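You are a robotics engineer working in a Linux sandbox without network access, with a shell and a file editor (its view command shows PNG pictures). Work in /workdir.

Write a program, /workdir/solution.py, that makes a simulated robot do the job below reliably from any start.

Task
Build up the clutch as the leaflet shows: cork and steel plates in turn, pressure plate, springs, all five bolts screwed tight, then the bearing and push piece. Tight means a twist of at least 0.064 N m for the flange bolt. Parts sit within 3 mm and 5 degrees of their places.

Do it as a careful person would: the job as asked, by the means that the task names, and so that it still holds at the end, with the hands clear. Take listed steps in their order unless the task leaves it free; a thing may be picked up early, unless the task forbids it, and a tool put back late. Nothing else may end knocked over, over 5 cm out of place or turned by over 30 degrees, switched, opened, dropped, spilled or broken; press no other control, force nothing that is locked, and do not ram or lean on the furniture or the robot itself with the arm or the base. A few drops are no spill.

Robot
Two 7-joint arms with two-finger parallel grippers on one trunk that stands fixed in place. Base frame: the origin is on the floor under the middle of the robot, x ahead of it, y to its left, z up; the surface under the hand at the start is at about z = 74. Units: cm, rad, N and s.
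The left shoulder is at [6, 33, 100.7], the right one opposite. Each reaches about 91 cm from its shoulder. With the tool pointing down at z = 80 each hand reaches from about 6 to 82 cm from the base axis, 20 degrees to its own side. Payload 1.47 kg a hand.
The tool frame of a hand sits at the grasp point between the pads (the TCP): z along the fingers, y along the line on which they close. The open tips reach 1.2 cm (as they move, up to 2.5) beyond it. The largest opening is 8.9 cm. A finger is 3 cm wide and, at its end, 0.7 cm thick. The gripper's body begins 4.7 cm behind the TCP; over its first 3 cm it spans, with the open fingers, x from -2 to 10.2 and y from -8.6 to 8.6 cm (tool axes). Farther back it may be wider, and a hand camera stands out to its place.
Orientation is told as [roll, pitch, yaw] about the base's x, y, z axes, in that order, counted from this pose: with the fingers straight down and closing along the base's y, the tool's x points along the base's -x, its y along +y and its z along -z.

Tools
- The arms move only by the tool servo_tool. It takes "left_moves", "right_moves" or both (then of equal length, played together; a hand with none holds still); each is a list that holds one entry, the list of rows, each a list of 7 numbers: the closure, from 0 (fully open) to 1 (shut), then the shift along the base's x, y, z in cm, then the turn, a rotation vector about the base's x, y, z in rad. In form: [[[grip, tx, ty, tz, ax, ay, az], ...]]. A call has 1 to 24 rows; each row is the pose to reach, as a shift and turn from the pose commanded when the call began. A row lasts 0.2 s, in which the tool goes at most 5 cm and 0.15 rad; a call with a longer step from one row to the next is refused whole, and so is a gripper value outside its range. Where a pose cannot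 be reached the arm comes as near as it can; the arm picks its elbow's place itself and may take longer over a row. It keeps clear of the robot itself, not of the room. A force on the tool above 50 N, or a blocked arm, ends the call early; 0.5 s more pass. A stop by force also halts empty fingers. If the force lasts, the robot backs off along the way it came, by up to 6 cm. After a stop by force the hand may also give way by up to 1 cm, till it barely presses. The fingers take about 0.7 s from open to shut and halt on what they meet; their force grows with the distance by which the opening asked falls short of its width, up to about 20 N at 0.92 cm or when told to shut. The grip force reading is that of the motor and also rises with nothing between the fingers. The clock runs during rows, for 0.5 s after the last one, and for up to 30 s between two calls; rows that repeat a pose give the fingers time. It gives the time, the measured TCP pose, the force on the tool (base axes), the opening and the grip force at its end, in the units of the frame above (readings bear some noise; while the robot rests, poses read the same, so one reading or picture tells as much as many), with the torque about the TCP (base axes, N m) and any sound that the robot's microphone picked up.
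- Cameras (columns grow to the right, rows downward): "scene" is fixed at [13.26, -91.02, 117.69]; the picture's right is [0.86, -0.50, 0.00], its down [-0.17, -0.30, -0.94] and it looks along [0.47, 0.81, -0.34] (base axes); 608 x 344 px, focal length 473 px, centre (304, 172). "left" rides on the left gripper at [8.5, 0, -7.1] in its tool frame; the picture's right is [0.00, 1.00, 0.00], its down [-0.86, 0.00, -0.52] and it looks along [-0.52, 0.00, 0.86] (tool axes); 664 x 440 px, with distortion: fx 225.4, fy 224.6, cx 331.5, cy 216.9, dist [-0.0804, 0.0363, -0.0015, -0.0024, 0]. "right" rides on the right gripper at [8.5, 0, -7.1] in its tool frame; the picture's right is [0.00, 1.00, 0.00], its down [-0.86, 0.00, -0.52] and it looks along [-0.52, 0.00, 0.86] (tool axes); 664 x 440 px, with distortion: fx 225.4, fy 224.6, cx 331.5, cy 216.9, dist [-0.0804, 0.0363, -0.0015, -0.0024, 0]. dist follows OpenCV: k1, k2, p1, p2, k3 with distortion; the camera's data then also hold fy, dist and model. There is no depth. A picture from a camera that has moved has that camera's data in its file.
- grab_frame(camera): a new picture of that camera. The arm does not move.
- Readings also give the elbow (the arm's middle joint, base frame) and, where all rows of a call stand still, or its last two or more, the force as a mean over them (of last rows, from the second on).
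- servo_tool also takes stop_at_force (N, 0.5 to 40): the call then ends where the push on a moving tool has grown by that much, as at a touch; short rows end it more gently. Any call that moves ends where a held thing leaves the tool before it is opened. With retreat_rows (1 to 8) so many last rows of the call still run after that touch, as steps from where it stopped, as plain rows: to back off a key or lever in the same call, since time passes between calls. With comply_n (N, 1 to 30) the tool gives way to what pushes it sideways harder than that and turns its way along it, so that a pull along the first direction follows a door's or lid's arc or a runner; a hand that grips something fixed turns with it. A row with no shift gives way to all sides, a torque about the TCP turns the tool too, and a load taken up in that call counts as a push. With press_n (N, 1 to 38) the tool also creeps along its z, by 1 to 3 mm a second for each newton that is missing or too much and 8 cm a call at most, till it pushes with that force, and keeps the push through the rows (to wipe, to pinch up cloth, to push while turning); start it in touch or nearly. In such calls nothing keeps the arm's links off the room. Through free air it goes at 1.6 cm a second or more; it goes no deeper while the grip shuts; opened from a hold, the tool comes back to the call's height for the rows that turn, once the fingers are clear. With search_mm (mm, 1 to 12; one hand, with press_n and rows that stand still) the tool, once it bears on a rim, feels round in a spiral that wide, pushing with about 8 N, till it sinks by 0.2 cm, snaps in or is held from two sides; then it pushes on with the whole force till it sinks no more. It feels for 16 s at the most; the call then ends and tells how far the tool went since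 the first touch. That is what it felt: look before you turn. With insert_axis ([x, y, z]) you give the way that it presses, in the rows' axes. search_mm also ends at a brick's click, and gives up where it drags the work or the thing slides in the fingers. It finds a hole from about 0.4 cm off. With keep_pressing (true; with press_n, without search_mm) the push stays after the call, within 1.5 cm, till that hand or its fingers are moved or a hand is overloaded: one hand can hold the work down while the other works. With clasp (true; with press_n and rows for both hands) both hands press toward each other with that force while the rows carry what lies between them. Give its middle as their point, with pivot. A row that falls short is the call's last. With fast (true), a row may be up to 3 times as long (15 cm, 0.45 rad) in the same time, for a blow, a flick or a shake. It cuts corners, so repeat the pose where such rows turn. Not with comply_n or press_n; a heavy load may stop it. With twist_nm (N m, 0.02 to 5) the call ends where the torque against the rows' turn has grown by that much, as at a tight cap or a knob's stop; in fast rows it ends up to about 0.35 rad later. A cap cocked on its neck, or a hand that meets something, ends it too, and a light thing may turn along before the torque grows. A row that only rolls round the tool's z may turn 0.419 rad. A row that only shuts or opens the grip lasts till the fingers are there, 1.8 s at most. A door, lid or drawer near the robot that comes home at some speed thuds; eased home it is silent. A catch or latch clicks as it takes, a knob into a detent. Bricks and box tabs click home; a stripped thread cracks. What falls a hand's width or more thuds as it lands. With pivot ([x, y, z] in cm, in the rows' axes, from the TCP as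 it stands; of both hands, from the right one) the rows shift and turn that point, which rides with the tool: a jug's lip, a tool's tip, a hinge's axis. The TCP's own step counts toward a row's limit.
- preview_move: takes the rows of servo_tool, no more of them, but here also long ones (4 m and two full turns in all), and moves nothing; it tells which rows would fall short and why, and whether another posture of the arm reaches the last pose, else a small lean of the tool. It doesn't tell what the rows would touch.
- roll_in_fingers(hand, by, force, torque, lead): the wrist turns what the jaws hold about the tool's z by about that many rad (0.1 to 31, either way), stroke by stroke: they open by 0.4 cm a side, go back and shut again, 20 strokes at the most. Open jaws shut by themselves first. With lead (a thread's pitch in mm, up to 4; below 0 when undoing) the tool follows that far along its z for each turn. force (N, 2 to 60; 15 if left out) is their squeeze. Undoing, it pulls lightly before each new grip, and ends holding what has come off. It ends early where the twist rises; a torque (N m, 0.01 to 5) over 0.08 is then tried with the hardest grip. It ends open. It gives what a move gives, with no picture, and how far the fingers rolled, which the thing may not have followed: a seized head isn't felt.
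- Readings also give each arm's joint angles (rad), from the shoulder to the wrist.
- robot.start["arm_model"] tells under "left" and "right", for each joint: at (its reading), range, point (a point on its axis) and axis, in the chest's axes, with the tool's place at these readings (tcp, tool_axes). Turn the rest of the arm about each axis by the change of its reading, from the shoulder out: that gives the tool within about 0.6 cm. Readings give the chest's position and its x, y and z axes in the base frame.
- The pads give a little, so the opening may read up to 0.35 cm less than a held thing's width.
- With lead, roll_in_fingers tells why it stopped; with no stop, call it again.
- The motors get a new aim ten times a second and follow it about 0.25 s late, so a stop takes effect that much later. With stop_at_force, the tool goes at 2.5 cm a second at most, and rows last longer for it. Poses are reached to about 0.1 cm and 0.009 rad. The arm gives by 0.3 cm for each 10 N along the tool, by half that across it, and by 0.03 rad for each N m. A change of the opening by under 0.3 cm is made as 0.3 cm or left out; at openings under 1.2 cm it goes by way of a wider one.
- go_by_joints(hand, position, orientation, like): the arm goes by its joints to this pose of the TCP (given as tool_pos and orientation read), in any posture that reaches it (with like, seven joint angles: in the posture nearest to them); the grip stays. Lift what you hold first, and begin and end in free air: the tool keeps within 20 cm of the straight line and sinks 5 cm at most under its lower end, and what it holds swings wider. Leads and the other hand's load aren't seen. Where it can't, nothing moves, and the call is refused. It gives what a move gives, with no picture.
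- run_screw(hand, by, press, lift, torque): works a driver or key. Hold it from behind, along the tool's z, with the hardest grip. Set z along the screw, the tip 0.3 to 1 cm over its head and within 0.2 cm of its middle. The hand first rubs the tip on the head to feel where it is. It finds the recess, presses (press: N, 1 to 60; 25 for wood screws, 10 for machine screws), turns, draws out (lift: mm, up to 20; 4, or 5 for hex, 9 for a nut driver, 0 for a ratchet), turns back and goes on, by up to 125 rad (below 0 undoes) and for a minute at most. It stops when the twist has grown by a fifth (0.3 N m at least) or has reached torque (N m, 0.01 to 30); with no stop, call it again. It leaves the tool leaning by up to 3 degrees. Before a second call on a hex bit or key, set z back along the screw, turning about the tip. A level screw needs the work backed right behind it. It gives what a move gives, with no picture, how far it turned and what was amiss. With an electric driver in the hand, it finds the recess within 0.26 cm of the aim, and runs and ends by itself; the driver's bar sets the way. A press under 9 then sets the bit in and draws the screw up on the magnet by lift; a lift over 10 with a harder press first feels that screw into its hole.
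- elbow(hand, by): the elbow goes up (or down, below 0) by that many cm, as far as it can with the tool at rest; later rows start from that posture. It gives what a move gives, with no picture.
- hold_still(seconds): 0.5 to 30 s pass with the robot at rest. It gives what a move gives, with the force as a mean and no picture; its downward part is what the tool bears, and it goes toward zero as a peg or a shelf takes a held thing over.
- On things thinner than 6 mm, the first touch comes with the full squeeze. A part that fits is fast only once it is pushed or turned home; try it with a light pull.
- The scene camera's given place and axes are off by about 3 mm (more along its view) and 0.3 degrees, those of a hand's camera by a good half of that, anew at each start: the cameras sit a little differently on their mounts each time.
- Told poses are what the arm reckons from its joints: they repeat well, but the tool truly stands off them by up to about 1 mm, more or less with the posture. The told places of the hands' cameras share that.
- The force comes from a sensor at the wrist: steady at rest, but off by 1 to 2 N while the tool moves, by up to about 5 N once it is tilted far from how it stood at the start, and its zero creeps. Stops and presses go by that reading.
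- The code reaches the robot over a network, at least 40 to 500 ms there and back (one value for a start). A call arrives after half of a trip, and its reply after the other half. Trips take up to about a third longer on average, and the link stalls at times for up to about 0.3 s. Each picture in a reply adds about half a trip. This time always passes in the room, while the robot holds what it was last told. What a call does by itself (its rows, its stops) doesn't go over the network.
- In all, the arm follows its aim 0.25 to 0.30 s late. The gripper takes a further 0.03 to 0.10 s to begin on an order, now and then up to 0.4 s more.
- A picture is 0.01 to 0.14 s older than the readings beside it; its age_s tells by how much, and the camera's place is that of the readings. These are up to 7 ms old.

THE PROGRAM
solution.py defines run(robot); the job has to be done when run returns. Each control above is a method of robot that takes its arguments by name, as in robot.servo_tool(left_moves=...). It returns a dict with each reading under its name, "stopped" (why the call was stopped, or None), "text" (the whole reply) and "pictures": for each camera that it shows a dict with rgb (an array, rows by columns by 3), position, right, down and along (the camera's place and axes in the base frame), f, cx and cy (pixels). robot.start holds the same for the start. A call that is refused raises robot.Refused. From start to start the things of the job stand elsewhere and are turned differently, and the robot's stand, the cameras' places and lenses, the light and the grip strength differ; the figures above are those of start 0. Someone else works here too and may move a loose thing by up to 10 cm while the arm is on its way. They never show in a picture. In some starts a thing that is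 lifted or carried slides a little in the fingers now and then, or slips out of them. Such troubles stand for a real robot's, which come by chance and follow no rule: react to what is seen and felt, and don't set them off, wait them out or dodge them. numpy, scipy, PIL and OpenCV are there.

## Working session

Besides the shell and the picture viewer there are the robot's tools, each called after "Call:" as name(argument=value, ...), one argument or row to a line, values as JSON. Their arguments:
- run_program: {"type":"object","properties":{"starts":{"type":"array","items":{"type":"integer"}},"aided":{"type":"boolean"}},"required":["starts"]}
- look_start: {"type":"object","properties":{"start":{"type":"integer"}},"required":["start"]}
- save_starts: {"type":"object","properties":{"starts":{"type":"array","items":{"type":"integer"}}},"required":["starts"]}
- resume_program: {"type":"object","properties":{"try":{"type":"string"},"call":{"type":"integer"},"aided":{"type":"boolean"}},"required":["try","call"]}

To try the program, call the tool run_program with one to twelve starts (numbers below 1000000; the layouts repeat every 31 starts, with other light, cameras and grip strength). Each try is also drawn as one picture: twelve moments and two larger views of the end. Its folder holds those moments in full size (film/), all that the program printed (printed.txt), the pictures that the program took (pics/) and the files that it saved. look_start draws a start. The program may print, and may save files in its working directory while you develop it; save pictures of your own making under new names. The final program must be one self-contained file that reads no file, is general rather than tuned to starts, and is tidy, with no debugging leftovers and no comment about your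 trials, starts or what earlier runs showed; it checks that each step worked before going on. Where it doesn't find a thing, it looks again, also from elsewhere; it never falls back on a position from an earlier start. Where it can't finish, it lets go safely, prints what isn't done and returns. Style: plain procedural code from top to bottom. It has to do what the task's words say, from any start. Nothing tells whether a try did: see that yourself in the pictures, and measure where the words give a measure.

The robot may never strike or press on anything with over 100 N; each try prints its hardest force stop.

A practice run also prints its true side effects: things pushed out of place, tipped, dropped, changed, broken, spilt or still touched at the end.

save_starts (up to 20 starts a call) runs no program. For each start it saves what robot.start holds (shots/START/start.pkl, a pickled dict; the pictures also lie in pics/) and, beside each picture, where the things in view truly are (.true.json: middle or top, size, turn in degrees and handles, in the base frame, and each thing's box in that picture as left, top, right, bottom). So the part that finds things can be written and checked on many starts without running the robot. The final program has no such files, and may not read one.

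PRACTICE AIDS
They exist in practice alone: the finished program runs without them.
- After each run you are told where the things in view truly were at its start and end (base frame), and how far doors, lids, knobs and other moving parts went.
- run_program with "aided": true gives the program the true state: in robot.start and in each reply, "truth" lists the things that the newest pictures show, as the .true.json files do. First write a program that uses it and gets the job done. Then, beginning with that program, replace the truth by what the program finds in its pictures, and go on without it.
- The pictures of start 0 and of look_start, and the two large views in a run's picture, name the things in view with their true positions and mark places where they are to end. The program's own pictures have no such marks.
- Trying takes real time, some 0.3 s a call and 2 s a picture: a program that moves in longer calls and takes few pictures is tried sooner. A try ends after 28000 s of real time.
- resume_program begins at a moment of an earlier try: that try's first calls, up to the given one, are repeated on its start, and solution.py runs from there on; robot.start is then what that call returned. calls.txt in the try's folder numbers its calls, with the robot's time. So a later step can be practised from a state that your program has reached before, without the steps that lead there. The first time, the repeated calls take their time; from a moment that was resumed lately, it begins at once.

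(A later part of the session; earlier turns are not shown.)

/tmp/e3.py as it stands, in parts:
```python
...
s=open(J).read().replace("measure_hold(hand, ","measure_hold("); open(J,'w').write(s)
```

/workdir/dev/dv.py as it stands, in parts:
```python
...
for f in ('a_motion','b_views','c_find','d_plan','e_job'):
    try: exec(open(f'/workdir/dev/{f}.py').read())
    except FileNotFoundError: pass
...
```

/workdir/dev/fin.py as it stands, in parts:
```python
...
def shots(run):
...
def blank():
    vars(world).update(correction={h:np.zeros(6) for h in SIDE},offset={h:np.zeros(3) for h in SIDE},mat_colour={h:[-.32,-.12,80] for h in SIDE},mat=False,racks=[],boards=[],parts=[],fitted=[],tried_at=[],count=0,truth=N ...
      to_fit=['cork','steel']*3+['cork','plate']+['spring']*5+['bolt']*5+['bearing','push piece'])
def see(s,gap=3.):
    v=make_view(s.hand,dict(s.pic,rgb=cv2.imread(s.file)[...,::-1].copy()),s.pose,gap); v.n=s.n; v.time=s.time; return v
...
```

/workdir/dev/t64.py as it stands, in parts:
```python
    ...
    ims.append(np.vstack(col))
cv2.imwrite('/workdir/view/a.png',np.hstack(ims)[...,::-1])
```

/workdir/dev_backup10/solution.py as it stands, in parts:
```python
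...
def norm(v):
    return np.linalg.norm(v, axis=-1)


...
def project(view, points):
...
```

Call:
run_program(
  starts=[124,125,126,127,128,129,130,131,132,133,134,135],
  aided=false,
)

```text
start 124: the program ran to its end; ended at 2052 s after 848 calls; force stops 0; side effects: none; picture: runs/036_start124/film.png
truly, at the start (base frame, cm): cork friction plate middle [50.9, 22.6, 75.5], turned -91.0 degrees; steel clutch plate middle [50.8, -20.7, 75.5], turned -78.0 degrees; cork friction plate middle [51.1, 38.6, 75.5], turned -65.0 degrees; steel clutch plate middle [51.1, -36.7, 75.5], turned -56.0 degrees; cork friction plate middle [66.9, 22.4, 75.5], turned -39.0 degrees; steel clutch plate middle [74.4, -37.2, 75.5], turned -37.0 degrees; cork friction plate middle [67.1, 38.4, 75.5], turned -13.0 degrees; pressure plate middle [71.5, -19.0, 75.6], turned -73.0 degrees; clutch spring middle [69.4, 17.7, 77.3], turned 104.0 degrees; clutch spring middle [52.5, -22.0, 76.1], turned -119.0 degrees; clutch spring middle [56.6, 19.3, 75.6], turned -111.0 degrees; clutch spring middle [45.1, 16.0, 74.7], turned -158.0 degrees; clutch spring middle [50.1, -21.8, 75.2], turned 91.0 degrees; release bearing middle [44.4, 30.4, 74.5], turned 103.0 degrees; push piece middle [65.7, -7.5, 75.2], turned -9.0 degrees; flange bolt middle [49.9, 9.5, 74.9], turned 118.0 degrees
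truly, at the end (base frame, cm): cork friction plate middle [56.5, 0.0, 79.5], turned -135.0 degrees; cork friction plate middle [56.5, 0.1, 79.1], turned -90.0 degrees; cork friction plate middle [56.5, 0.1, 78.6], turned -135.0 degrees; pressure plate middle [56.5, 0.0, 80.7], turned -18.0 degrees; clutch spring middle [59.3, 0.0, 80.9], turned 154.0 degrees; clutch spring middle [54.2, 1.7, 80.9], turned -98.0 degrees; clutch spring middle [57.4, 2.7, 80.9], turned -1.0 degrees; clutch spring middle [54.2, -1.7, 80.9], turned -53.0 degrees; release bearing middle [56.5, 0.1, 82.3], turned 68.0 degrees; push piece middle [56.5, 0.1, 82.8], turned 50.0 degrees; flange bolt middle [57.4, -2.7, 82.7], turned 172.0 degrees; flange bolt middle [54.2, 1.7, 82.7], turned 132.0 degrees; flange bolt middle [59.3, 0.0, 82.7], turned 114.0 degrees; flange bolt middle [57.4, 2.7, 82.7], turned -10.0 degrees; flange bolt middle [54.2, -1.7, 82.7], turned -128.0 degrees; ribbed board middle [51.0, -28.7, 74.7], turned -89.0 degrees
The clutch is built up.

start 125: the program ran to its end; ended at 2185 s after 876 calls; force stops 0; side effects: none; picture: runs/036_start125/film.png
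truly, at the start (base frame, cm): cork friction plate middle [46.8, 3.1, 75.5], turned -77.0 degrees; steel clutch plate middle [50.6, -35.5, 75.5], turned -82.0 degrees; cork friction plate middle [43.1, 18.6, 75.5], turned -51.0 degrees; steel clutch plate middle [49.8, -51.5, 75.5], turned -60.0 degrees; cork friction plate middle [71.5, 4.0, 75.5], turned -38.0 degrees; steel clutch plate middle [77.2, -52.4, 75.5], turned -34.0 degrees; cork friction plate middle [71.5, 20.0, 75.5], turned -12.0 degrees; pressure plate middle [69.0, -32.8, 75.6], turned -6.0 degrees; clutch spring middle [54.1, -37.2, 77.1], turned -112.0 degrees; clutch spring middle [72.8, -4.2, 75.6], turned 123.0 degrees; clutch spring middle [70.2, -48.8, 74.7], turned 76.0 degrees; clutch spring middle [58.1, -32.4, 75.6], turned -28.0 degrees; clutch spring middle [46.1, -41.6, 75.6], turned 143.0 degrees; release bearing middle [73.5, 17.5, 75.7], turned 56.0 degrees; push piece middle [77.0, -19.0, 75.4], turned -90.0 degrees; flange bolt middle [69.0, -7.0, 75.5], turned -90.0 degrees
truly, at the end (base frame, cm): cork friction plate middle [56.5, -15.0, 78.1], turned -135.0 degrees; cork friction plate middle [56.5, -15.0, 79.1], turned -90.0 degrees; cork friction plate middle [56.5, -15.0, 78.6], turned -90.0 degrees; cork friction plate middle [56.5, -15.0, 79.5], turned 0.0 degrees; pressure plate middle [56.5, -15.0, 80.7], turned 54.0 degrees; clutch spring middle [57.4, -12.3, 80.9], turned 77.0 degrees; clutch spring middle [54.2, -16.7, 80.9], turned -166.0 degrees; clutch spring middle [57.4, -17.7, 80.9], turned 7.0 degrees; clutch spring middle [59.3, -15.0, 80.9], turned -23.0 degrees; clutch spring middle [54.2, -13.3, 80.9], turned 178.0 degrees; release bearing middle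 [56.5, -15.0, 82.3], turned -126.0 degrees; push piece middle [56.5, -15.1, 82.8], turned -29.0 degrees; flange bolt middle [59.3, -15.0, 82.7], turned 94.0 degrees; flange bolt middle [54.2, -13.3, 82.7], turned 111.0 degrees; flange bolt middle [57.4, -12.3, 82.7], turned -126.0 degrees; flange bolt middle [57.4, -17.7, 82.7], turned 92.0 degrees
Setback: the push piece has moved
The clutch is built up.

start 126: the program ran to its end; ended at 1961 s after 851 calls; force stops 0; side effects: none; picture: runs/036_start126/film.png
truly, at the start (base frame, cm): cork friction plate middle [49.7, 2.8, 75.5], turned -79.0 degrees; steel clutch plate middle [52.4, -40.8, 75.5], turned -73.0 degrees; cork friction plate middle [46.6, 18.5, 75.5], turned -53.0 degrees; steel clutch plate middle [53.9, -56.7, 75.5], turned -51.0 degrees; cork friction plate middle [71.5, -1.0, 75.5], turned -38.0 degrees; steel clutch plate middle [71.3, -55.0, 75.5], turned -23.0 degrees; cork friction plate middle [71.5, 15.0, 75.5], turned -12.0 degrees; pressure plate middle [70.2, -38.8, 75.6], turned -74.0 degrees; clutch spring middle [54.3, 2.3, 76.5], turned 109.0 degrees; clutch spring middle [70.6, -46.9, 75.0], turned 30.0 degrees; clutch spring middle [66.1, -27.4, 75.6], turned 9.0 degrees; clutch spring middle [76.9, 6.5, 75.6], turned 75.0 degrees; clutch spring middle [71.4, -2.9, 75.2], turned 87.0 degrees; release bearing middle [70.5, 6.6, 75.0], turned 24.0 degrees; push piece middle [77.0, -24.0, 75.4], turned -90.0 degrees; flange bolt middle [69.0, -12.0, 75.5], turned -90.0 degrees
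truly, at the end (base frame, cm): cork friction plate middle [56.5, -20.0, 79.5], turned -180.0 degrees; cork friction plate middle [56.5, -20.0, 78.1], turned 0.0 degrees; pressure plate middle [56.5, -20.0, 80.7], turned -90.0 degrees; clutch spring middle [54.2, -18.4, 80.9], turned -141.0 degrees; clutch spring middle [59.3, -20.0, 80.9], turned 7.0 degrees; clutch spring middle [57.4, -17.3, 80.9], turned 11.0 degrees; clutch spring middle [57.4, -22.7, 80.9], turned 12.0 degrees; release bearing middle [56.4, -20.1, 82.3], turned 0.0 degrees; push piece middle [56.4, -20.1, 82.8], turned -106.0 degrees; flange bolt middle [59.3, -20.0, 82.7], turned 85.0 degrees; flange bolt middle [54.2, -21.7, 82.7], turned 91.0 degrees; flange bolt middle [57.4, -22.7, 82.7], turned 35.0 degrees; flange bolt middle [57.4, -17.3, 82.7], turned 94.0 degrees; flange bolt middle [54.2, -18.3, 82.7], turned -128.0 degrees; ribbed board middle [53.2, -48.8, 74.7], turned -84.0 degrees; sprocket carrier middle [61.0, 55.0, 82.2], turned -90.0 degrees
The clutch is built up.

start 127: the program ran to its end; ended at 1781 s after 747 calls; force stops 0; side effects: none; picture: runs/036_start127/film.png
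truly, at the start (base frame, cm): cork friction plate middle [48.7, 9.9, 75.5], turned -97.0 degrees; steel clutch plate middle [55.5, -29.4, 75.5], turned -83.0 degrees; cork friction plate middle [50.7, 25.8, 75.5], turned -71.0 degrees; steel clutch plate middle [54.4, -45.3, 75.5], turned -61.0 degrees; cork friction plate middle [71.6, 9.0, 75.5], turned -39.0 degrees; steel clutch plate middle [72.0, -45.1, 75.5], turned -31.0 degrees; cork friction plate middle [71.5, 25.0, 75.5], turned -12.0 degrees; pressure plate middle [71.5, -29.0, 75.6], turned -73.0 degrees; clutch spring middle [40.8, 8.1, 75.6], turned 160.0 degrees; clutch spring middle [63.7, 8.8, 74.9], turned -96.0 degrees; clutch spring middle [46.6, -19.3, 75.6], turned 135.0 degrees; clutch spring middle [72.5, 9.4, 75.7], turned 112.0 degrees; clutch spring middle [81.8, 14.3, 75.6], turned 62.0 degrees; release bearing middle [62.0, 21.1, 74.5], turned 173.0 degrees; push piece middle [77.0, -14.0, 75.4], turned -90.0 degrees; flange bolt middle [69.0, -2.0, 75.5], turned -90.0 degrees
truly, at the end (base frame, cm): cork friction plate middle [56.6, -10.0, 79.5], turned 0.0 degrees; cork friction plate middle [56.4, -10.0, 79.1], turned -90.0 degrees; pressure plate middle [56.5, -10.0, 80.7], turned -19.0 degrees; clutch spring middle [54.1, -11.7, 80.9], turned 78.0 degrees; clutch spring middle [59.3, -10.0, 80.9], turned 133.0 degrees; clutch spring middle [57.4, -12.7, 80.9], turned -161.0 degrees; clutch spring middle [54.2, -8.3, 80.9], turned 30.0 degrees; release bearing middle [56.6, -10.1, 82.3], turned 159.0 degrees; push piece middle [56.6, -10.1, 82.8], turned -50.0 degrees; flange bolt middle [57.4, -7.3, 82.7], turned 111.0 degrees; flange bolt middle [59.3, -10.0, 82.7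], turned 99.0 degrees; flange bolt middle [54.2, -8.3, 82.7], turned 136.0 degrees; flange bolt middle [54.2, -11.7, 82.7], turned 118.0 degrees; flange bolt middle [57.4, -12.7, 82.7], turned -65.0 degrees; ribbed board middle [55.0, -37.3, 74.7], turned -94.0 degrees; cush rubber middle [62.4, 60.6, 80.2], turned -90.0 degrees
The clutch is built up.

start 128: the program ran to its end; ended at 1964 s after 884 calls; force stops 0; side effects: none; picture: runs/036_start128/film.png
truly, at the start (base frame, cm): cork friction plate middle [47.7, 21.1, 75.5], turned -86.0 degrees; steel clutch plate middle [50.9, -19.8, 75.5], turned -99.0 degrees; cork friction plate middle [46.5, 37.0, 75.5], turned -60.0 degrees; steel clutch plate middle [45.5, -34.8, 75.5], turned -77.0 degrees; cork friction plate middle [71.5, 19.0, 75.5], turned -38.0 degrees; steel clutch plate middle [76.3, -34.7, 75.5], turned -20.0 degrees; cork friction plate middle [71.5, 35.0, 75.5], turned -12.0 degrees; pressure plate middle [67.5, -20.1, 75.6], turned -90.0 degrees; clutch spring middle [80.1, 28.5, 75.6], turned -20.0 degrees; clutch spring middle [65.9, -4.2, 75.6], turned 180.0 degrees; clutch spring middle [58.9, -7.8, 76.4], turned -175.0 degrees; clutch spring middle [78.0, -8.2, 77.0], turned 123.0 degrees; clutch spring middle [50.9, -36.8, 77.2], turned 116.0 degrees; release bearing middle [52.2, -8.2, 75.3], turned 168.0 degrees; push piece middle [77.0, -4.0, 75.4], turned -90.0 degrees; flange bolt middle [42.7, 3.7, 74.9], turned 63.0 degrees
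truly, at the end (base frame, cm): cork friction plate middle [56.4, 0.0, 78.6], turned -90.0 degrees; cork friction plate middle [56.5, 0.0, 78.1], turned -90.0 degrees; cork friction plate middle [56.5, -0.1, 79.5], turned -135.0 degrees; pressure plate middle [56.5, 0.0, 80.7], turned -90.0 degrees; clutch spring middle [54.2, 1.7, 80.9], turned -71.0 degrees; clutch spring middle [57.4, 2.6, 80.9], turned 134.0 degrees; clutch spring middle [57.4, -2.7, 80.9], turned 173.0 degrees; clutch spring middle [59.3, -0.1, 80.9], turned 173.0 degrees; release bearing middle [56.5, -0.1, 82.3], turned 170.0 degrees; push piece middle [56.5, -0.1, 82.8], turned -98.0 degrees; flange bolt middle [54.2, 1.7, 82.7], turned 130.0 degrees; flange bolt middle [57.4, 2.7, 82.7], turned 91.0 degrees; flange bolt middle [59.3, 0.0, 82.7], turned 131.0 degrees; flange bolt middle [54.2, -1.7, 82.7], turned -127.0 degrees; flange bolt middle [57.4, -2.7, 82.7], turned 112.0 degrees; ribbed board middle [47.1, 29.0, 74.7], turned -86.0 degrees
Setback: the cork slipped out
Setback: the bolt is not where it was
The clutch is built up.

start 129: the program ran to its end; ended at 2333 s after 963 calls; force stops 0; side effects: none; picture: runs/036_start129/film.png
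truly, at the start (base frame, cm): cork friction plate middle [51.3, 25.7, 75.5], turned -88.0 degrees; steel clutch plate middle [53.8, -13.0, 75.5], turned -80.0 degrees; cork friction plate middle [50.8, 41.7, 75.5], turned -62.0 degrees; steel clutch plate middle [53.6, -29.0, 75.5], turned -58.0 degrees; cork friction plate middle [67.2, 26.2, 75.5], turned -35.0 degrees; steel clutch plate middle [82.0, -31.9, 75.5], turned -42.0 degrees; cork friction plate middle [66.8, 42.2, 75.5], turned -10.0 degrees; pressure plate middle [73.3, -14.6, 75.6], turned -85.0 degrees; clutch spring middle [58.9, 13.1, 76.4], turned -64.0 degrees; clutch spring middle [52.1, 33.3, 76.1], turned 130.0 degrees; clutch spring middle [59.0, 38.7, 75.6], turned 174.0 degrees; clutch spring middle [50.9, 25.7, 75.2], turned 40.0 degrees; clutch spring middle [50.2, -3.0, 74.7], turned -83.0 degrees; release bearing middle [76.1, 34.7, 74.5], turned -153.0 degrees; push piece middle [82.0, 1.0, 75.4], turned -90.0 degrees; flange bolt middle [49.3, 11.8, 74.9], turned 7.0 degrees
truly, at the end (base frame, cm): cork friction plate middle [61.5, 5.0, 79.5], turned -135.0 degrees; pressure plate middle [61.5, 5.0, 80.7], turned -90.0 degrees; clutch spring middle [62.4, 7.7, 80.9], turned 128.0 degrees; clutch spring middle [62.4, 2.2, 80.9], turned -24.0 degrees; release bearing middle [61.5, 5.0, 82.3], turned 156.0 degrees; push piece middle [61.5, 5.0, 82.8], turned -112.0 degrees; flange bolt middle [62.4, 2.3, 82.7], turned -50.0 degrees; flange bolt middle [59.2, 3.3, 82.7], turned 125.0 degrees; flange bolt middle [59.2, 6.7, 82.7], turned 146.0 degrees; flange bolt middle [62.4, 7.7, 82.7], turned 154.0 degrees; flange bolt middle [64.4, 5.0, 82.7], turned -150.0 degrees; ribbed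 board middle [51.1, 33.7, 74.7], turned -88.0 degrees; ribbed board middle [53.7, -21.0, 74.7], turned -91.0 degrees; ribbed board middle [67.1, 34.2, 74.7], turned -88.0 degrees
Setback: the cork slipped out
Setback: the bolt is not where it was
Setback: the bearing slipped out
Setback: the grip on the push piece failed
The clutch is built up.

start 130: the program ran to its end; ended at 2128 s after 781 calls; force stops 0; side effects: none; picture: runs/036_start130/film.png
truly, at the start (base frame, cm): cork friction plate middle [52.6, 22.3, 75.5], turned -82.0 degrees; steel clutch plate middle [52.5, -20.6, 75.5], turned -82.0 degrees; cork friction plate middle [51.2, 38.5, 75.5], turned -59.0 degrees; steel clutch plate middle [51.7, -36.6, 75.5], turned -60.0 degrees; cork friction plate middle [71.5, 19.0, 75.5], turned -38.0 degrees; steel clutch plate middle [71.5, -35.0, 75.5], turned -35.0 degrees; cork friction plate middle [71.5, 35.0, 75.5], turned -12.0 degrees; pressure plate middle [71.5, -19.0, 75.6], turned -73.0 degrees; clutch spring middle [45.9, -10.0, 75.6], turned -93.0 degrees; clutch spring middle [65.9, 26.6, 75.6], turned 175.0 degrees; clutch spring middle [59.5, 7.7, 76.4], turned 58.0 degrees; clutch spring middle [57.1, -26.3, 75.6], turned 45.0 degrees; clutch spring middle [54.4, -20.4, 75.9], turned -151.0 degrees; release bearing middle [49.4, 29.3, 75.9], turned -136.0 degrees; push piece middle [77.0, -4.0, 75.4], turned -90.0 degrees; flange bolt middle [69.0, 8.0, 75.5], turned -90.0 degrees
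truly, at the end (base frame, cm): cork friction plate middle [56.5, 0.0, 78.6], turned 45.0 degrees; cork friction plate middle [56.5, 0.0, 79.5], turned -135.0 degrees; pressure plate middle [56.5, 0.0, 80.7], turned -18.0 degrees; clutch spring middle [57.4, 2.7, 80.9], turned -100.0 degrees; clutch spring middle [54.2, -1.7, 80.9], turned 142.0 degrees; clutch spring middle [59.4, 0.0, 80.9], turned -7.0 degrees; clutch spring middle [54.2, 1.7, 80.9], turned 55.0 degrees; release bearing middle [56.6, 0.0, 82.3], turned -172.0 degrees; push piece middle [56.6, 0.0, 82.8], turned -134.0 degrees; flange bolt middle [54.2, 1.7, 82.7], turned 112.0 degrees; flange bolt middle [57.4, 2.7, 82.7], turned 94.0 degrees; flange bolt middle [57.4, -2.7, 82.7], turned -127.0 degrees; flange bolt middle [59.3, 0.0, 82.7], turned 155.0 degrees; flange bolt middle [54.2, -1.7, 82.7], turned -7.0 degrees; ribbed board middle [52.0, 30.5, 74.7], turned -85.0 degrees; ribbed board middle [52.1, -28.6, 74.7], turned -93.0 degrees
The clutch is built up.

start 131: the program ran to its end; ended at 2464 s after 1216 calls; force stops 1, the hardest at 58 N; side effects: none; picture: runs/036_start131/film.png
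truly, at the start (base frame, cm): cork friction plate middle [48.9, 21.6, 75.5], turned -92.0 degrees; steel clutch plate middle [47.4, -20.4, 75.5], turned -79.0 degrees; cork friction plate middle [49.5, 37.6, 75.5], turned -66.0 degrees; steel clutch plate middle [47.3, -36.4, 75.5], turned -57.0 degrees; cork friction plate middle [71.5, 19.0, 75.5], turned -38.0 degrees; steel clutch plate middle [66.0, -36.2, 75.5], turned -31.0 degrees; cork friction plate middle [71.5, 35.0, 75.5], turned -12.0 degrees; pressure plate middle [71.5, -19.0, 75.6], turned -73.0 degrees; clutch spring middle [79.2, 24.8, 75.6], turned 110.0 degrees; clutch spring middle [65.3, 27.8, 74.7], turned -96.0 degrees; clutch spring middle [50.7, 12.9, 74.7], turned 177.0 degrees; clutch spring middle [42.6, -26.8, 75.6], turned 162.0 degrees; clutch spring middle [47.4, -21.9, 75.2], turned 89.0 degrees; release bearing middle [77.0, -6.2, 75.9], turned 114.0 degrees; push piece middle [59.2, -9.3, 75.2], turned -172.0 degrees; flange bolt middle [69.0, 8.0, 75.5], turned -90.0 degrees
truly, at the end (base frame, cm): cork friction plate middle [56.5, 0.0, 78.6], turned 135.0 degrees; cork friction plate middle [56.5, 0.0, 79.5], turned -45.0 degrees; cork friction plate middle [56.5, -0.1, 79.1], turned -90.0 degrees; cork friction plate middle [56.5, 0.0, 78.1], turned 45.0 degrees; pressure plate middle [56.6, 0.0, 80.7], turned -18.0 degrees; clutch spring middle [59.4, 0.0, 80.9], turned -7.0 degrees; clutch spring middle [57.4, 2.7, 80.9], turned -40.0 degrees; clutch spring middle [57.4, -2.7, 80.9], turned 113.0 degrees; push piece middle [56.6, 0.0, 82.8], turned -178.0 degrees; flange bolt middle [57.4, 2.7, 82.7], turned 115.0 degrees; flange bolt middle [54.2, 1.7, 82.7],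 turned -170.0 degrees; flange bolt middle [59.3, 0.0, 82.7], turned 115.0 degrees; flange bolt middle [57.4, -2.7, 82.7], turned -126.0 degrees; ribbed board middle [47.4, -28.4, 74.7], turned -90.0 degrees; ribbed board middle [49.2, 29.6, 74.7], turned -92.0 degrees; ribbed board middle [66.0, -36.2, 74.7], turned -86.0 degrees
Setback: the spring slipped out
Setback: the spring is not in its seat
Setback: no spring is to be seen
Setback: no spring is to be seen
Setback: the bolt slipped out
The clutch is built up.

start 132: the program ran to its end; ended at 1912 s after 843 calls; force stops 0; side effects: none; picture: runs/036_start132/film.png
truly, at the start (base frame, cm): cork friction plate middle [44.5, 21.0, 75.5], turned -91.0 degrees; steel clutch plate middle [56.9, -20.8, 75.5], turned -91.0 degrees; cork friction plate middle [44.7, 37.0, 75.5], turned -65.0 degrees; steel clutch plate middle [53.5, -36.4, 75.5], turned -69.0 degrees; cork friction plate middle [71.5, 19.0, 75.5], turned -38.0 degrees; steel clutch plate middle [71.9, -36.0, 75.5], turned -35.0 degrees; cork friction plate middle [71.4, 34.9, 75.5], turned -13.0 degrees; pressure plate middle [71.5, -19.0, 75.6], turned -73.0 degrees; clutch spring middle [45.5, 17.5, 76.1], turned 110.0 degrees; clutch spring middle [76.6, 23.3, 75.6], turned -88.0 degrees; clutch spring middle [81.4, 26.6, 75.6], turned 104.0 degrees; clutch spring middle [72.9, 26.4, 76.1], turned -122.0 degrees; clutch spring middle [53.8, -28.2, 76.1], turned -76.0 degrees; release bearing middle [72.5, 31.8, 75.0], turned 89.0 degrees; push piece middle [77.0, -4.0, 75.4], turned -90.0 degrees; flange bolt middle [69.0, 8.0, 75.5], turned -90.0 degrees
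truly, at the end (base frame, cm): cork friction plate middle [56.5, -0.1, 79.5], turned -45.0 degrees; pressure plate middle [56.4, 0.0, 80.7], turned -17.0 degrees; clutch spring middle [54.2, 1.7, 80.9], turned 94.0 degrees; clutch spring middle [59.3, 0.0, 80.9], turned 140.0 degrees; clutch spring middle [54.1, -1.7, 80.9], turned 67.0 degrees; clutch spring middle [57.3, -2.8, 80.9], turned -151.0 degrees; clutch spring middle [57.4, 2.7, 80.9], turned -62.0 degrees; release bearing middle [56.4, 0.0, 82.3], turned 29.0 degrees; push piece middle [56.4, 0.0, 82.8], turned 11.0 degrees; flange bolt middle [54.2, 1.7, 82.7], turned 90.0 degrees; flange bolt middle [59.3, 0.0, 82.7], turned 115.0 degrees; flange bolt middle [57.4, -2.7, 82.7], turned -87.0 degrees; flange bolt middle [54.2, -1.7, 82.7], turned 111.0 degrees; flange bolt middle [57.4, 2.7, 82.7], turned 12.0 degrees; ribbed board middle [44.6, 29.0, 74.7], turned -91.0 degrees; ribbed board middle [55.2, -28.6, 74.7], turned -102.0 degrees
Setback: the grip on the bolt failed
The clutch is built up.

start 133: the program ran to its end; ended at 2167 s after 990 calls; force stops 0; side effects: none; picture: runs/036_start133/film.png
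truly, at the start (base frame, cm): cork friction plate middle [54.6, 4.6, 75.5], turned -82.0 degrees; steel clutch plate middle [60.9, -34.4, 75.5], turned -86.0 degrees; cork friction plate middle [52.3, 20.5, 75.5], turned -56.0 degrees; steel clutch plate middle [58.9, -50.3, 75.5], turned -64.0 degrees; cork friction plate middle [73.0, 8.5, 75.5], turned -35.0 degrees; steel clutch plate middle [76.7, -50.6, 75.5], turned -20.0 degrees; cork friction plate middle [72.3, 24.5, 75.5], turned -10.0 degrees; pressure plate middle [76.5, -34.0, 75.6], turned -73.0 degrees; clutch spring middle [47.8, 5.3, 75.6], turned 104.0 degrees; clutch spring middle [52.5, 1.3, 77.0], turned -92.0 degrees; clutch spring middle [78.4, 3.0, 74.7], turned 43.0 degrees; clutch spring middle [65.8, -42.0, 75.6], turned -68.0 degrees; clutch spring middle [50.9, -28.0, 75.6], turned 109.0 degrees; release bearing middle [59.2, -30.0, 76.1], turned -147.0 degrees; push piece middle [52.0, -13.8, 75.2], turned 142.0 degrees; flange bolt middle [90.1, 14.0, 74.9], turned 180.0 degrees
truly, at the end (base frame, cm): pressure plate middle [61.4, -15.0, 80.7], turned -90.0 degrees; release bearing middle [61.4, -14.9, 82.3], turned -75.0 degrees; push piece middle [61.4, -14.9, 82.8], turned 102.0 degrees; flange bolt middle [62.4, -17.7, 82.7], turned 110.0 degrees; flange bolt middle [59.2, -16.7, 82.7], turned 111.0 degrees; flange bolt middle [64.3, -15.0, 82.7], turned 99.0 degrees; flange bolt middle [59.2, -13.3, 82.7], turned 112.0 degrees; flange bolt middle [62.4, -12.3, 82.7], turned -178.0 degrees; ribbed board middle [59.9, -42.4, 74.7], turned -97.0 degrees; ribbed board middle [53.5, 12.5, 74.7], turned -82.0 degrees
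Setback: the cork slipped out
Setback: the plate slipped out
The clutch is built up.

start 134: the program ran to its end; ended at 1918 s after 786 calls; force stops 0; side effects: none; picture: runs/036_start134/film.png
truly, at the start (base frame, cm): cork friction plate middle [52.1, 20.6, 75.5], turned -68.0 degrees; steel clutch plate middle [51.3, -19.6, 75.5], turned -70.0 degrees; cork friction plate middle [46.1, 35.5, 75.5], turned -42.0 degrees; steel clutch plate middle [53.9, -35.4, 75.5], turned -48.0 degrees; cork friction plate middle [71.5, 19.0, 75.5], turned -38.0 degrees; steel clutch plate middle [79.8, -36.0, 75.5], turned -41.0 degrees; cork friction plate middle [71.5, 35.0, 75.5], turned -12.0 degrees; pressure plate middle [71.5, -19.0, 75.6], turned -73.0 degrees; clutch spring middle [44.2, 20.0, 75.6], turned 36.0 degrees; clutch spring middle [54.7, 28.4, 75.6], turned -34.0 degrees; clutch spring middle [77.4, 24.6, 75.6], turned 53.0 degrees; clutch spring middle [59.2, 9.7, 75.6], turned 120.0 degrees; clutch spring middle [82.9, -32.4, 77.2], turned -134.0 degrees; release bearing middle [71.8, 31.6, 75.5], turned -103.0 degrees; push piece middle [77.0, -4.0, 75.4], turned -90.0 degrees; flange bolt middle [69.0, 8.0, 75.5], turned -90.0 degrees
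truly, at the end (base frame, cm): cork friction plate middle [56.6, 0.0, 79.1], turned 135.0 degrees; cork friction plate middle [56.5, -0.1, 79.5], turned 45.0 degrees; pressure plate middle [56.5, 0.0, 80.7], turned -19.0 degrees; clutch spring middle [57.4, -2.7, 80.9], turned -86.0 degrees; clutch spring middle [59.3, 0.0, 80.9], turned 127.0 degrees; clutch spring middle [57.4, 2.7, 80.9], turned -118.0 degrees; release bearing middle [56.6, 0.0, 82.3], turned 131.0 degrees; push piece middle [56.6, 0.1, 82.8], turned -91.0 degrees; flange bolt middle [54.2, 1.7, 82.7], turned 110.0 degrees; flange bolt middle [57.4, 2.7, 82.7], turned 110.0 degrees; flange bolt middle [59.3, 0.0, 82.7], turned 94.0 degrees; flange bolt middle [57.4, -2.7, 82.7], turned -127.0 degrees; ribbed board middle [49.1, 28.0, 74.7], turned -68.0 degrees; ribbed board middle [52.6, -27.5, 74.7], turned -81.0 degrees; cush rubber middle [62.4, 70.6, 80.2], turned -90.0 degrees; sprocket carrier middle [61.0, 75.0, 82.2], turned -90.0 degrees
The clutch is built up.

start 135: the program ran to its end; ended at 2169 s after 814 calls; force stops 0; side effects: none; picture: runs/036_start135/film.png
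truly, at the start (base frame, cm): cork friction plate middle [51.1, 6.1, 75.5], turned -104.0 degrees; steel clutch plate middle [56.8, -35.7, 75.5], turned -82.0 degrees; cork friction plate middle [55.2, 21.6, 75.5], turned -78.0 degrees; steel clutch plate middle [55.9, -51.7, 75.5], turned -60.0 degrees; cork friction plate middle [71.5, 4.0, 75.5], turned -38.0 degrees; steel clutch plate middle [71.9, -52.6, 75.5], turned -38.0 degrees; cork friction plate middle [71.5, 20.0, 75.5], turned -12.0 degrees; pressure plate middle [71.5, -34.0, 75.6], turned -73.0 degrees; clutch spring middle [69.3, -6.0, 77.0], turned -123.0 degrees; clutch spring middle [81.7, 16.9, 75.6], turned -102.0 degrees; clutch spring middle [63.3, -46.7, 75.6], turned -12.0 degrees; clutch spring middle [77.6, -19.3, 77.0], turned -55.0 degrees; clutch spring middle [70.8, -47.8, 77.2], turned -11.0 degrees; release bearing middle [55.1, 10.6, 76.2], turned 167.0 degrees; push piece middle [56.3, -24.0, 75.2], turned -16.0 degrees; flange bolt middle [40.3, -16.1, 74.9], turned -112.0 degrees
truly, at the end (base frame, cm): cork friction plate middle [56.5, -15.0, 79.5], turned -135.0 degrees; pressure plate middle [56.5, -15.0, 80.7], turned -19.0 degrees; clutch spring middle [57.4, -17.7, 80.9], turned -155.0 degrees; clutch spring middle [54.2, -16.7, 80.9], turned -51.0 degrees; release bearing middle [56.5, -15.0, 82.3], turned -24.0 degrees; push piece middle [56.4, -15.0, 82.8], turned 5.0 degrees; flange bolt middle [54.2, -13.3, 82.7], turned 111.0 degrees; flange bolt middle [57.4, -17.7, 82.7], turned 110.0 degrees; flange bolt middle [54.2, -16.7, 82.7], turned -127.0 degrees; flange bolt middle [59.3, -15.0, 82.7], turned 117.0 degrees; ribbed board middle [56.3, -43.7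, 74.7], turned -93.0 degrees; axle spacer middle [61.0, 60.0, 85.2], turned -90.0 degrees; sprocket carrier middle [61.0, 60.0, 82.2], turned -90.0 degrees; cush rubber middle [62.4, 55.6, 80.2], turned -90.0 degrees; wheel hub middle [61.0, 60.0, 77.3], turned -90.0 degrees; ribbed board middle [53.2, 13.8, 74.7], turned -104.0 degrees
The clutch is built up.
```

```bash
cd /workdir; md5sum solution.py; ls runs/036_start131 runs/036_start131/film; ls runs/036_start131/pics | tail -5; head -5 runs/036_start131/calls.txt; grep -n -i -E "force|stop" runs/036_start131/calls.txt | grep -v -i "stop_at" | head; cat dev/fin.py
```

```text
eb3a2fdeb2a2fd86a8f9326b84323c8e  solution.py
runs/036_start131:
calls.txt
film
film.png
pics
printed.txt
solution.py

runs/036_start131/film:
00_0s.png
01_44s.png
02_120s.png
03_189s.png
04_296s.png
05_461s.png
06_723s.png
07_895s.png
08_1117s.png
09_1497s.png
10_2048s.png
11_2464s.png
994_right.png
996_right.json
996_right.png
998_right.json
998_right.png
1 3.6 s go_by_joints
2 5.7 s go_by_joints
3 7.1 s servo_tool
4 7.1 s grab_frame
5 11.0 s servo_tool
from dv import *
import json
def shots(run):
    out=[]
    times={int(l.split()[0]):float(l.split()[1]) for l in open(f'/workdir/runs/{run}/calls.txt') if l[0].isdigit()}
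    for f in sorted(glob.glob(f'/workdir/runs/{run}/pics/*.json'),key=lambda f:int(f.split('/')[-1].split('_')[0])):
        n,hand=f.split('/')[-1][:-5].split('_')[:2]
        if hand not in SIDE or int(n)==0: continue
        j=json.load(open(f)); j={k:np.array(v) if isinstance(v,list) else v for k,v in j.items()}
        Cm=np.array([j['right'],j['down'],j['along']]).T; L=np.array([[0,1,0],unit(np.array([-.854,0,-.52])),unit(np.array([-.52,0,.854]))]).T
        R=Rotation.from_matrix(Cm@L.T).as_matrix()
        out.append(Record(n=int(n),hand=hand,pic=j,file=f[:-5]+'.png',pose=(j['position']-R@CAMERA_AT,R),time=times.get(int(n))))
    grabs=[l.split() for l in open(f'/workdir/runs/{run}/calls.txt') if 'grab_frame' in l]
    assert len(grabs)==len(out),(len(grabs),len(out))
    for s,g in zip(out,grabs): s.call,s.time=int(g[0]),float(g[1])
    return out
def blank():
    vars(world).update(correction={h:np.zeros(6) for h in SIDE},offset={h:np.zeros(3) for h in SIDE},mat_colour={h:[-.32,-.12,80] for h in SIDE},mat=False,racks=[],boards=[],parts=[],fitted=[],tried_at=[],count=0,truth=None,readings={},dropped=False,surveys=1,ground=None,
      to_fit=['cork','steel']*3+['cork','plate']+['spring']*5+['bolt']*5+['bearing','push piece'])
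def see(s,gap=3.):
    v=make_view(s.hand,dict(s.pic,rgb=cv2.imread(s.file)[...,::-1].copy()),s.pose,gap); v.n=s.n; v.time=s.time; return v
def aimed(s):
    o,d=s.pic['position'],s.pic['along']; return o+d*(75-o[2])/d[2]
def is_survey(s): return 101<s.pic['position'][2]<105
def rebuild(run,step):
    """World as the final program had it after its first survey, with the parts of a step fitted."""
    global log
    blank(); S=shots(run); k=next(i for i,s in enumerate(S) if not is_survey(s))
    V=[see(s,2.8) for s in S[:k]]; world.basket=find_basket(V); map_bench(V); cen={}
    for i,h in enumerate(('right','left')):
        calibrate(h,[see(s) for s in S[k+2*i:k+2*i+2]]+views_of([v for v in V if v.hand==h],posts().mean(0),2)); cen[h]=world.basket.centre.copy()
    world.basket.centre=(cen['left']+cen['right'])/2; world.offset={h:c-world.basket.centre for h,c in cen.items()}
    for v in V: aim(v,world.correction[v.hand])
    map_bench(V)
    for _ in range(step):
        kind=world.to_fit[0]; seat=posts()[5-world.to_fit.count(kind)] if kind in ('spring','bolt') else world.basket.centre
        if kind not in RINGS: world.fitted.append(thing(kind,level(seat)+UP*(82.75 if kind=='bolt' else SEATED[kind]),yaw=world.basket.yaw))
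        world.to_fit.pop(0)
    return S
def survey_before(S,n):
    k=max(i for i,s in enumerate(S) if s.n<n and is_survey(s)); j=k
    while is_survey(S[j-1]) and k-j<15: j-=1
    return [see(s,2.8) for s in S[j:k+1]]
def show(p): return '%s%s t%d f%.2f'%(p.kind[:3],p.centre.round(1),np.degrees(np.arccos(np.clip(p.axis[2],-1,1))),p.fit)
```

View /workdir/runs/036_start131/film.png

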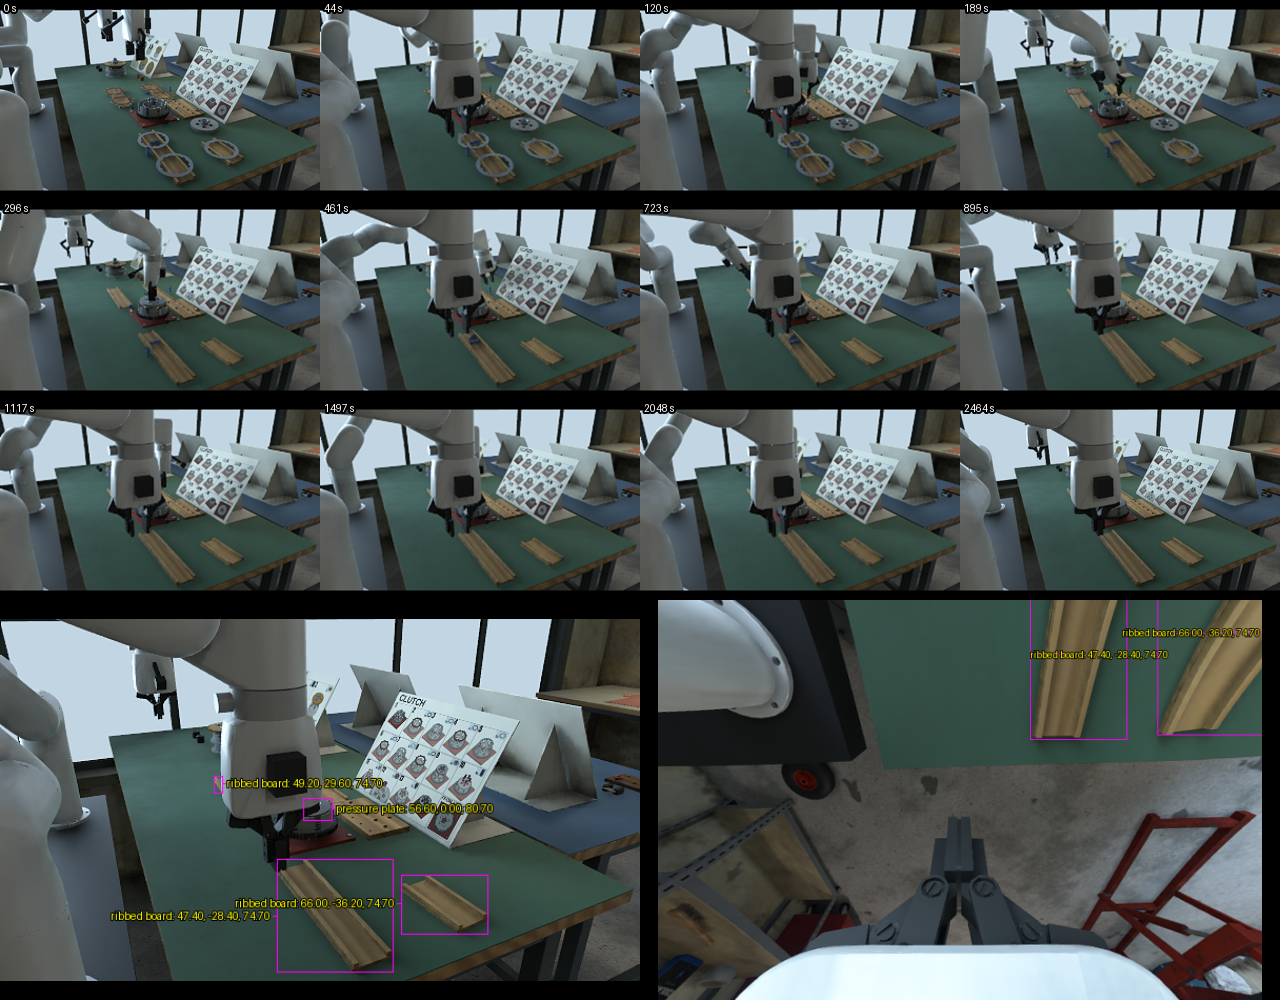

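```bash
cd /workdir/dev; export OMP_NUM_THREADS=1; cat > /tmp/ends.py <<'E'
import sys; sys.path.insert(0,'/workdir/dev')
from fin import *
C={124:(56.5,0),125:(56.5,-15),126:(56.5,-20),127:(56.5,-10),128:(56.5,0),129:(61.5,5),130:(56.5,0),131:(56.5,0),132:(56.5,0),133:(61.5,-15),134:(56.5,0),135:(56.5,-15)}
blank(); tiles=[]
for n,c in C.items():
    S=shots(f'036_start{n}'); s=S[-1]; v=see(s)
    p=project(v,np.array([[c[0],c[1],81.5]]))[0]; d=np.linalg.norm(v.origin-[c[0],c[1],81.5]); r=int(225*8/d)
    im=cv2.imread(s.file); im=cv2.copyMakeBorder(im,300,300,300,300,cv2.BORDER_CONSTANT)
    x,y=int(p[0])+300,int(p[1])+300
    t=cv2.resize(im[y-r:y+r,x-r:x+r],(400,400),interpolation=cv2.INTER_CUBIC)
    t=np.clip(255*(t/255.)**.75,0,255).astype(np.uint8)
    cv2.putText(t,f'{n} t={s.time:.0f}',(5,20),0,.6,(0,255,255),2); tiles.append(t); print(n,s.file,round(d,1))
cv2.imwrite('/workdir/view/a.png',np.vstack([np.hstack(tiles[i:i+4]) for i in (0,4,8)]))
E
python /tmp/ends.py; grep -n -A32 "^def tighten\|^def screw" ../solution.py | head -90
```

```text
124 /workdir/runs/036_start124/pics/900_right.png 16.2
125 /workdir/runs/036_start125/pics/931_right.png 16.1
126 /workdir/runs/036_start126/pics/903_right.png 16.3
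127 /workdir/runs/036_start127/pics/796_right.png 15.9
128 /workdir/runs/036_start128/pics/936_right.png 16.0
129 /workdir/runs/036_start129/pics/1017_left.png 17.4
130 /workdir/runs/036_start130/pics/835_right.png 17.0
131 /workdir/runs/036_start131/pics/1278_right.png 16.4
132 /workdir/runs/036_start132/pics/891_right.png 16.8
133 /workdir/runs/036_start133/pics/1045_right.png 16.9
134 /workdir/runs/036_start134/pics/837_right.png 15.9
135 /workdir/runs/036_start135/pics/870_right.png 16.6
1891:def tighten(hand, seat, high):
1892-    """Screws the bolt in a post's bore further in; True once the twist has risen to that of a tight bolt."""
1893-    p = level(seat) + UP * (TOP['bolt'] + high - .78 + tip_reach(1.2))
1894-    R = straight_down(hand, p)
1895-    move(hand, p + 1.6 * UP, R, 2.4, rest=2)
1896-    settle(hand, p + 1.2 * UP, R)
1897-    stopped = lower(hand, p, R) > .3 or call('roll_in_fingers', hand=hand, by=31, lead=1., torque=.1)['stopped']
1898-    world.closure[hand] = closure_for(gap(hand))
1899-    move(hand, pose(hand)[0] + 3 * UP, step=1.5)
1900-    return 'twist' in str(stopped)
1901-
1902-
1903-def seated(kind, seat):
1904-    """Whether a part is home in its seat. One that is nearly there is helped in, and a bolt is screwed tight."""
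1905-    if kind in RINGS:
1906-        home, world.placed = ring_seated(kind), False
1907-        return home
1908-    tight = kind != 'bolt'
1909-    for _ in range(7 if kind == 'bolt' else 4):
1910-        hand, high = feel_top(kind, seat)
1911-        if high > .27 and kind != 'bolt':
1912-            move(hand, rest=4, press_n=5, search_mm=3, insert_axis=[0, 0, -1])
1913-        move(hand, pose(hand)[0] + 2.5 * UP, step=1.5)
1914-        if high < -.36 or (high < .27 and tight) or (kind == 'bolt' and high > 1.1):
1915-            break
1916-        if kind == 'bolt':
1917-            tight = tighten(hand, seat, high)
1918-    world.placed = kind == 'bolt' and -.36 < high < 1.1
1919-    if not (-.36 < high < .27 and tight):
1920-        return False
1921-    if kind == 'spring':
1922-        view = look(hand)
1923-        coils = level(seat) + np.r_[circle(.7, 12, 82.3), circle(.7, 12, 81.7)]
```

View /workdir/view/a.png

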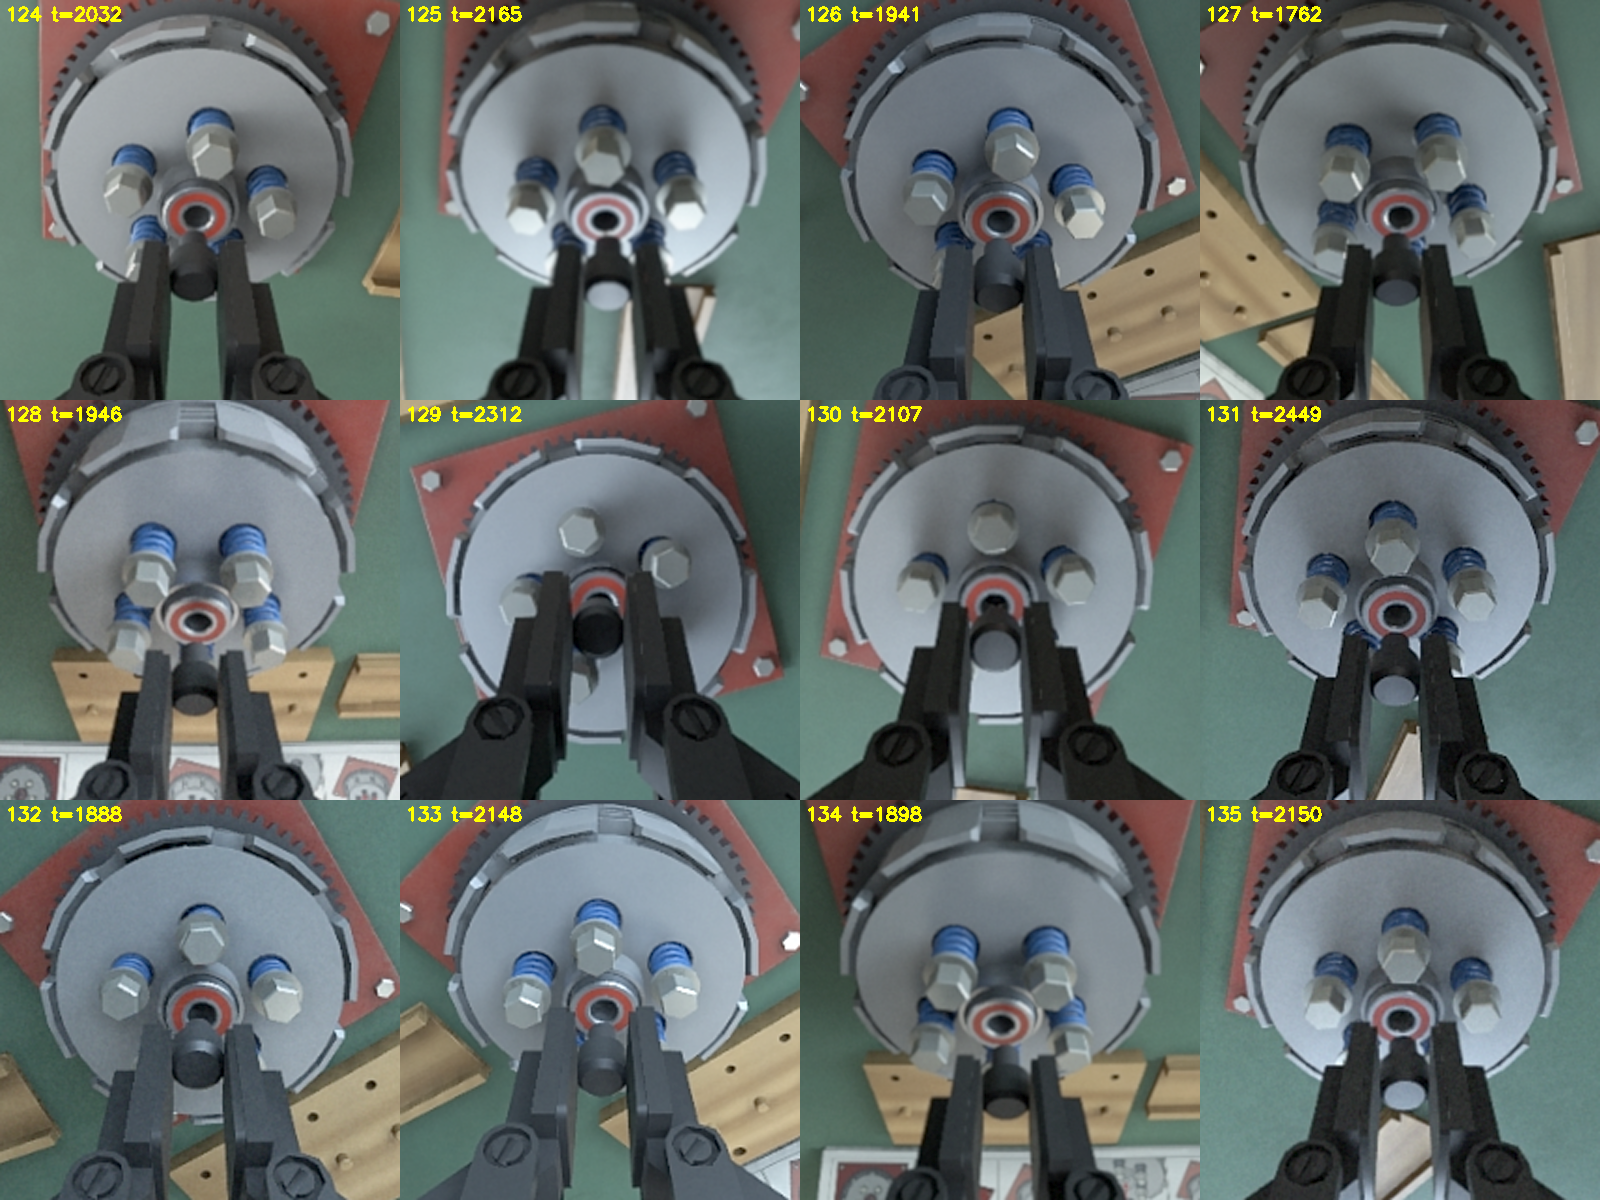

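```bash
cd /workdir/dev; export OMP_NUM_THREADS=1; cat > /tmp/ends2.py <<'E'
import sys; sys.path.insert(0,'/workdir/dev')
from fin import *
C={131:(56.5,0),134:(56.5,0),135:(56.5,-15)}
blank(); rows=[]
for n,c in C.items():
    S=shots(f'036_start{n}'); tiles=[]
    for s in S[::-1][1:]:
        o=s.pic['position']; t3=np.array([c[0],c[1],81.5]); d=np.linalg.norm(o-t3)
        if d>32 or (t3-o)@s.pic['along']/d<.7: continue
        v=see(s); p=project(v,t3[None])[0]; r=int(225*8/d)
        im=cv2.copyMakeBorder(cv2.imread(s.file),300,300,300,300,cv2.BORDER_CONSTANT)
        x,y=int(p[0])+300,int(p[1])+300
        t=cv2.resize(im[y-r:y+r,x-r:x+r],(320,320),interpolation=cv2.INTER_CUBIC)
        t=np.clip(255*(t/255.)**.75,0,255).astype(np.uint8)
        cv2.putText(t,f'{n} t={s.time:.0f} {s.hand}',(5,20),0,.6,(0,255,255),2); tiles.append(t)
        if len(tiles)==5: break
    rows.append(np.hstack(tiles))
cv2.imwrite('/workdir/view/a.png',np.vstack(rows))
E
python /tmp/ends2.py; for n in $(seq 124 135); do echo -n "$n rolls: "; grep -c roll_in ../runs/036_start$n/calls.txt; done; grep -v -E "^[0-9]+ [0-9.]+ s [a-z_]+$" ../runs/036_start131/calls.txt | head -20; cat ../runs/036_start131/printed.txt
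```

```text
124 rolls: 12
125 rolls: 12
126 rolls: 11
127 rolls: 11
128 rolls: 10
129 rolls: 12
130 rolls: 12
131 rolls: 10
132 rolls: 11
133 rolls: 11
134 rolls: 12
135 rolls: 11
Setback: the spring slipped out
Setback: the spring is not in its seat
Setback: no spring is to be seen
Setback: no spring is to be seen
Setback: the bolt slipped out
The clutch is built up.
```

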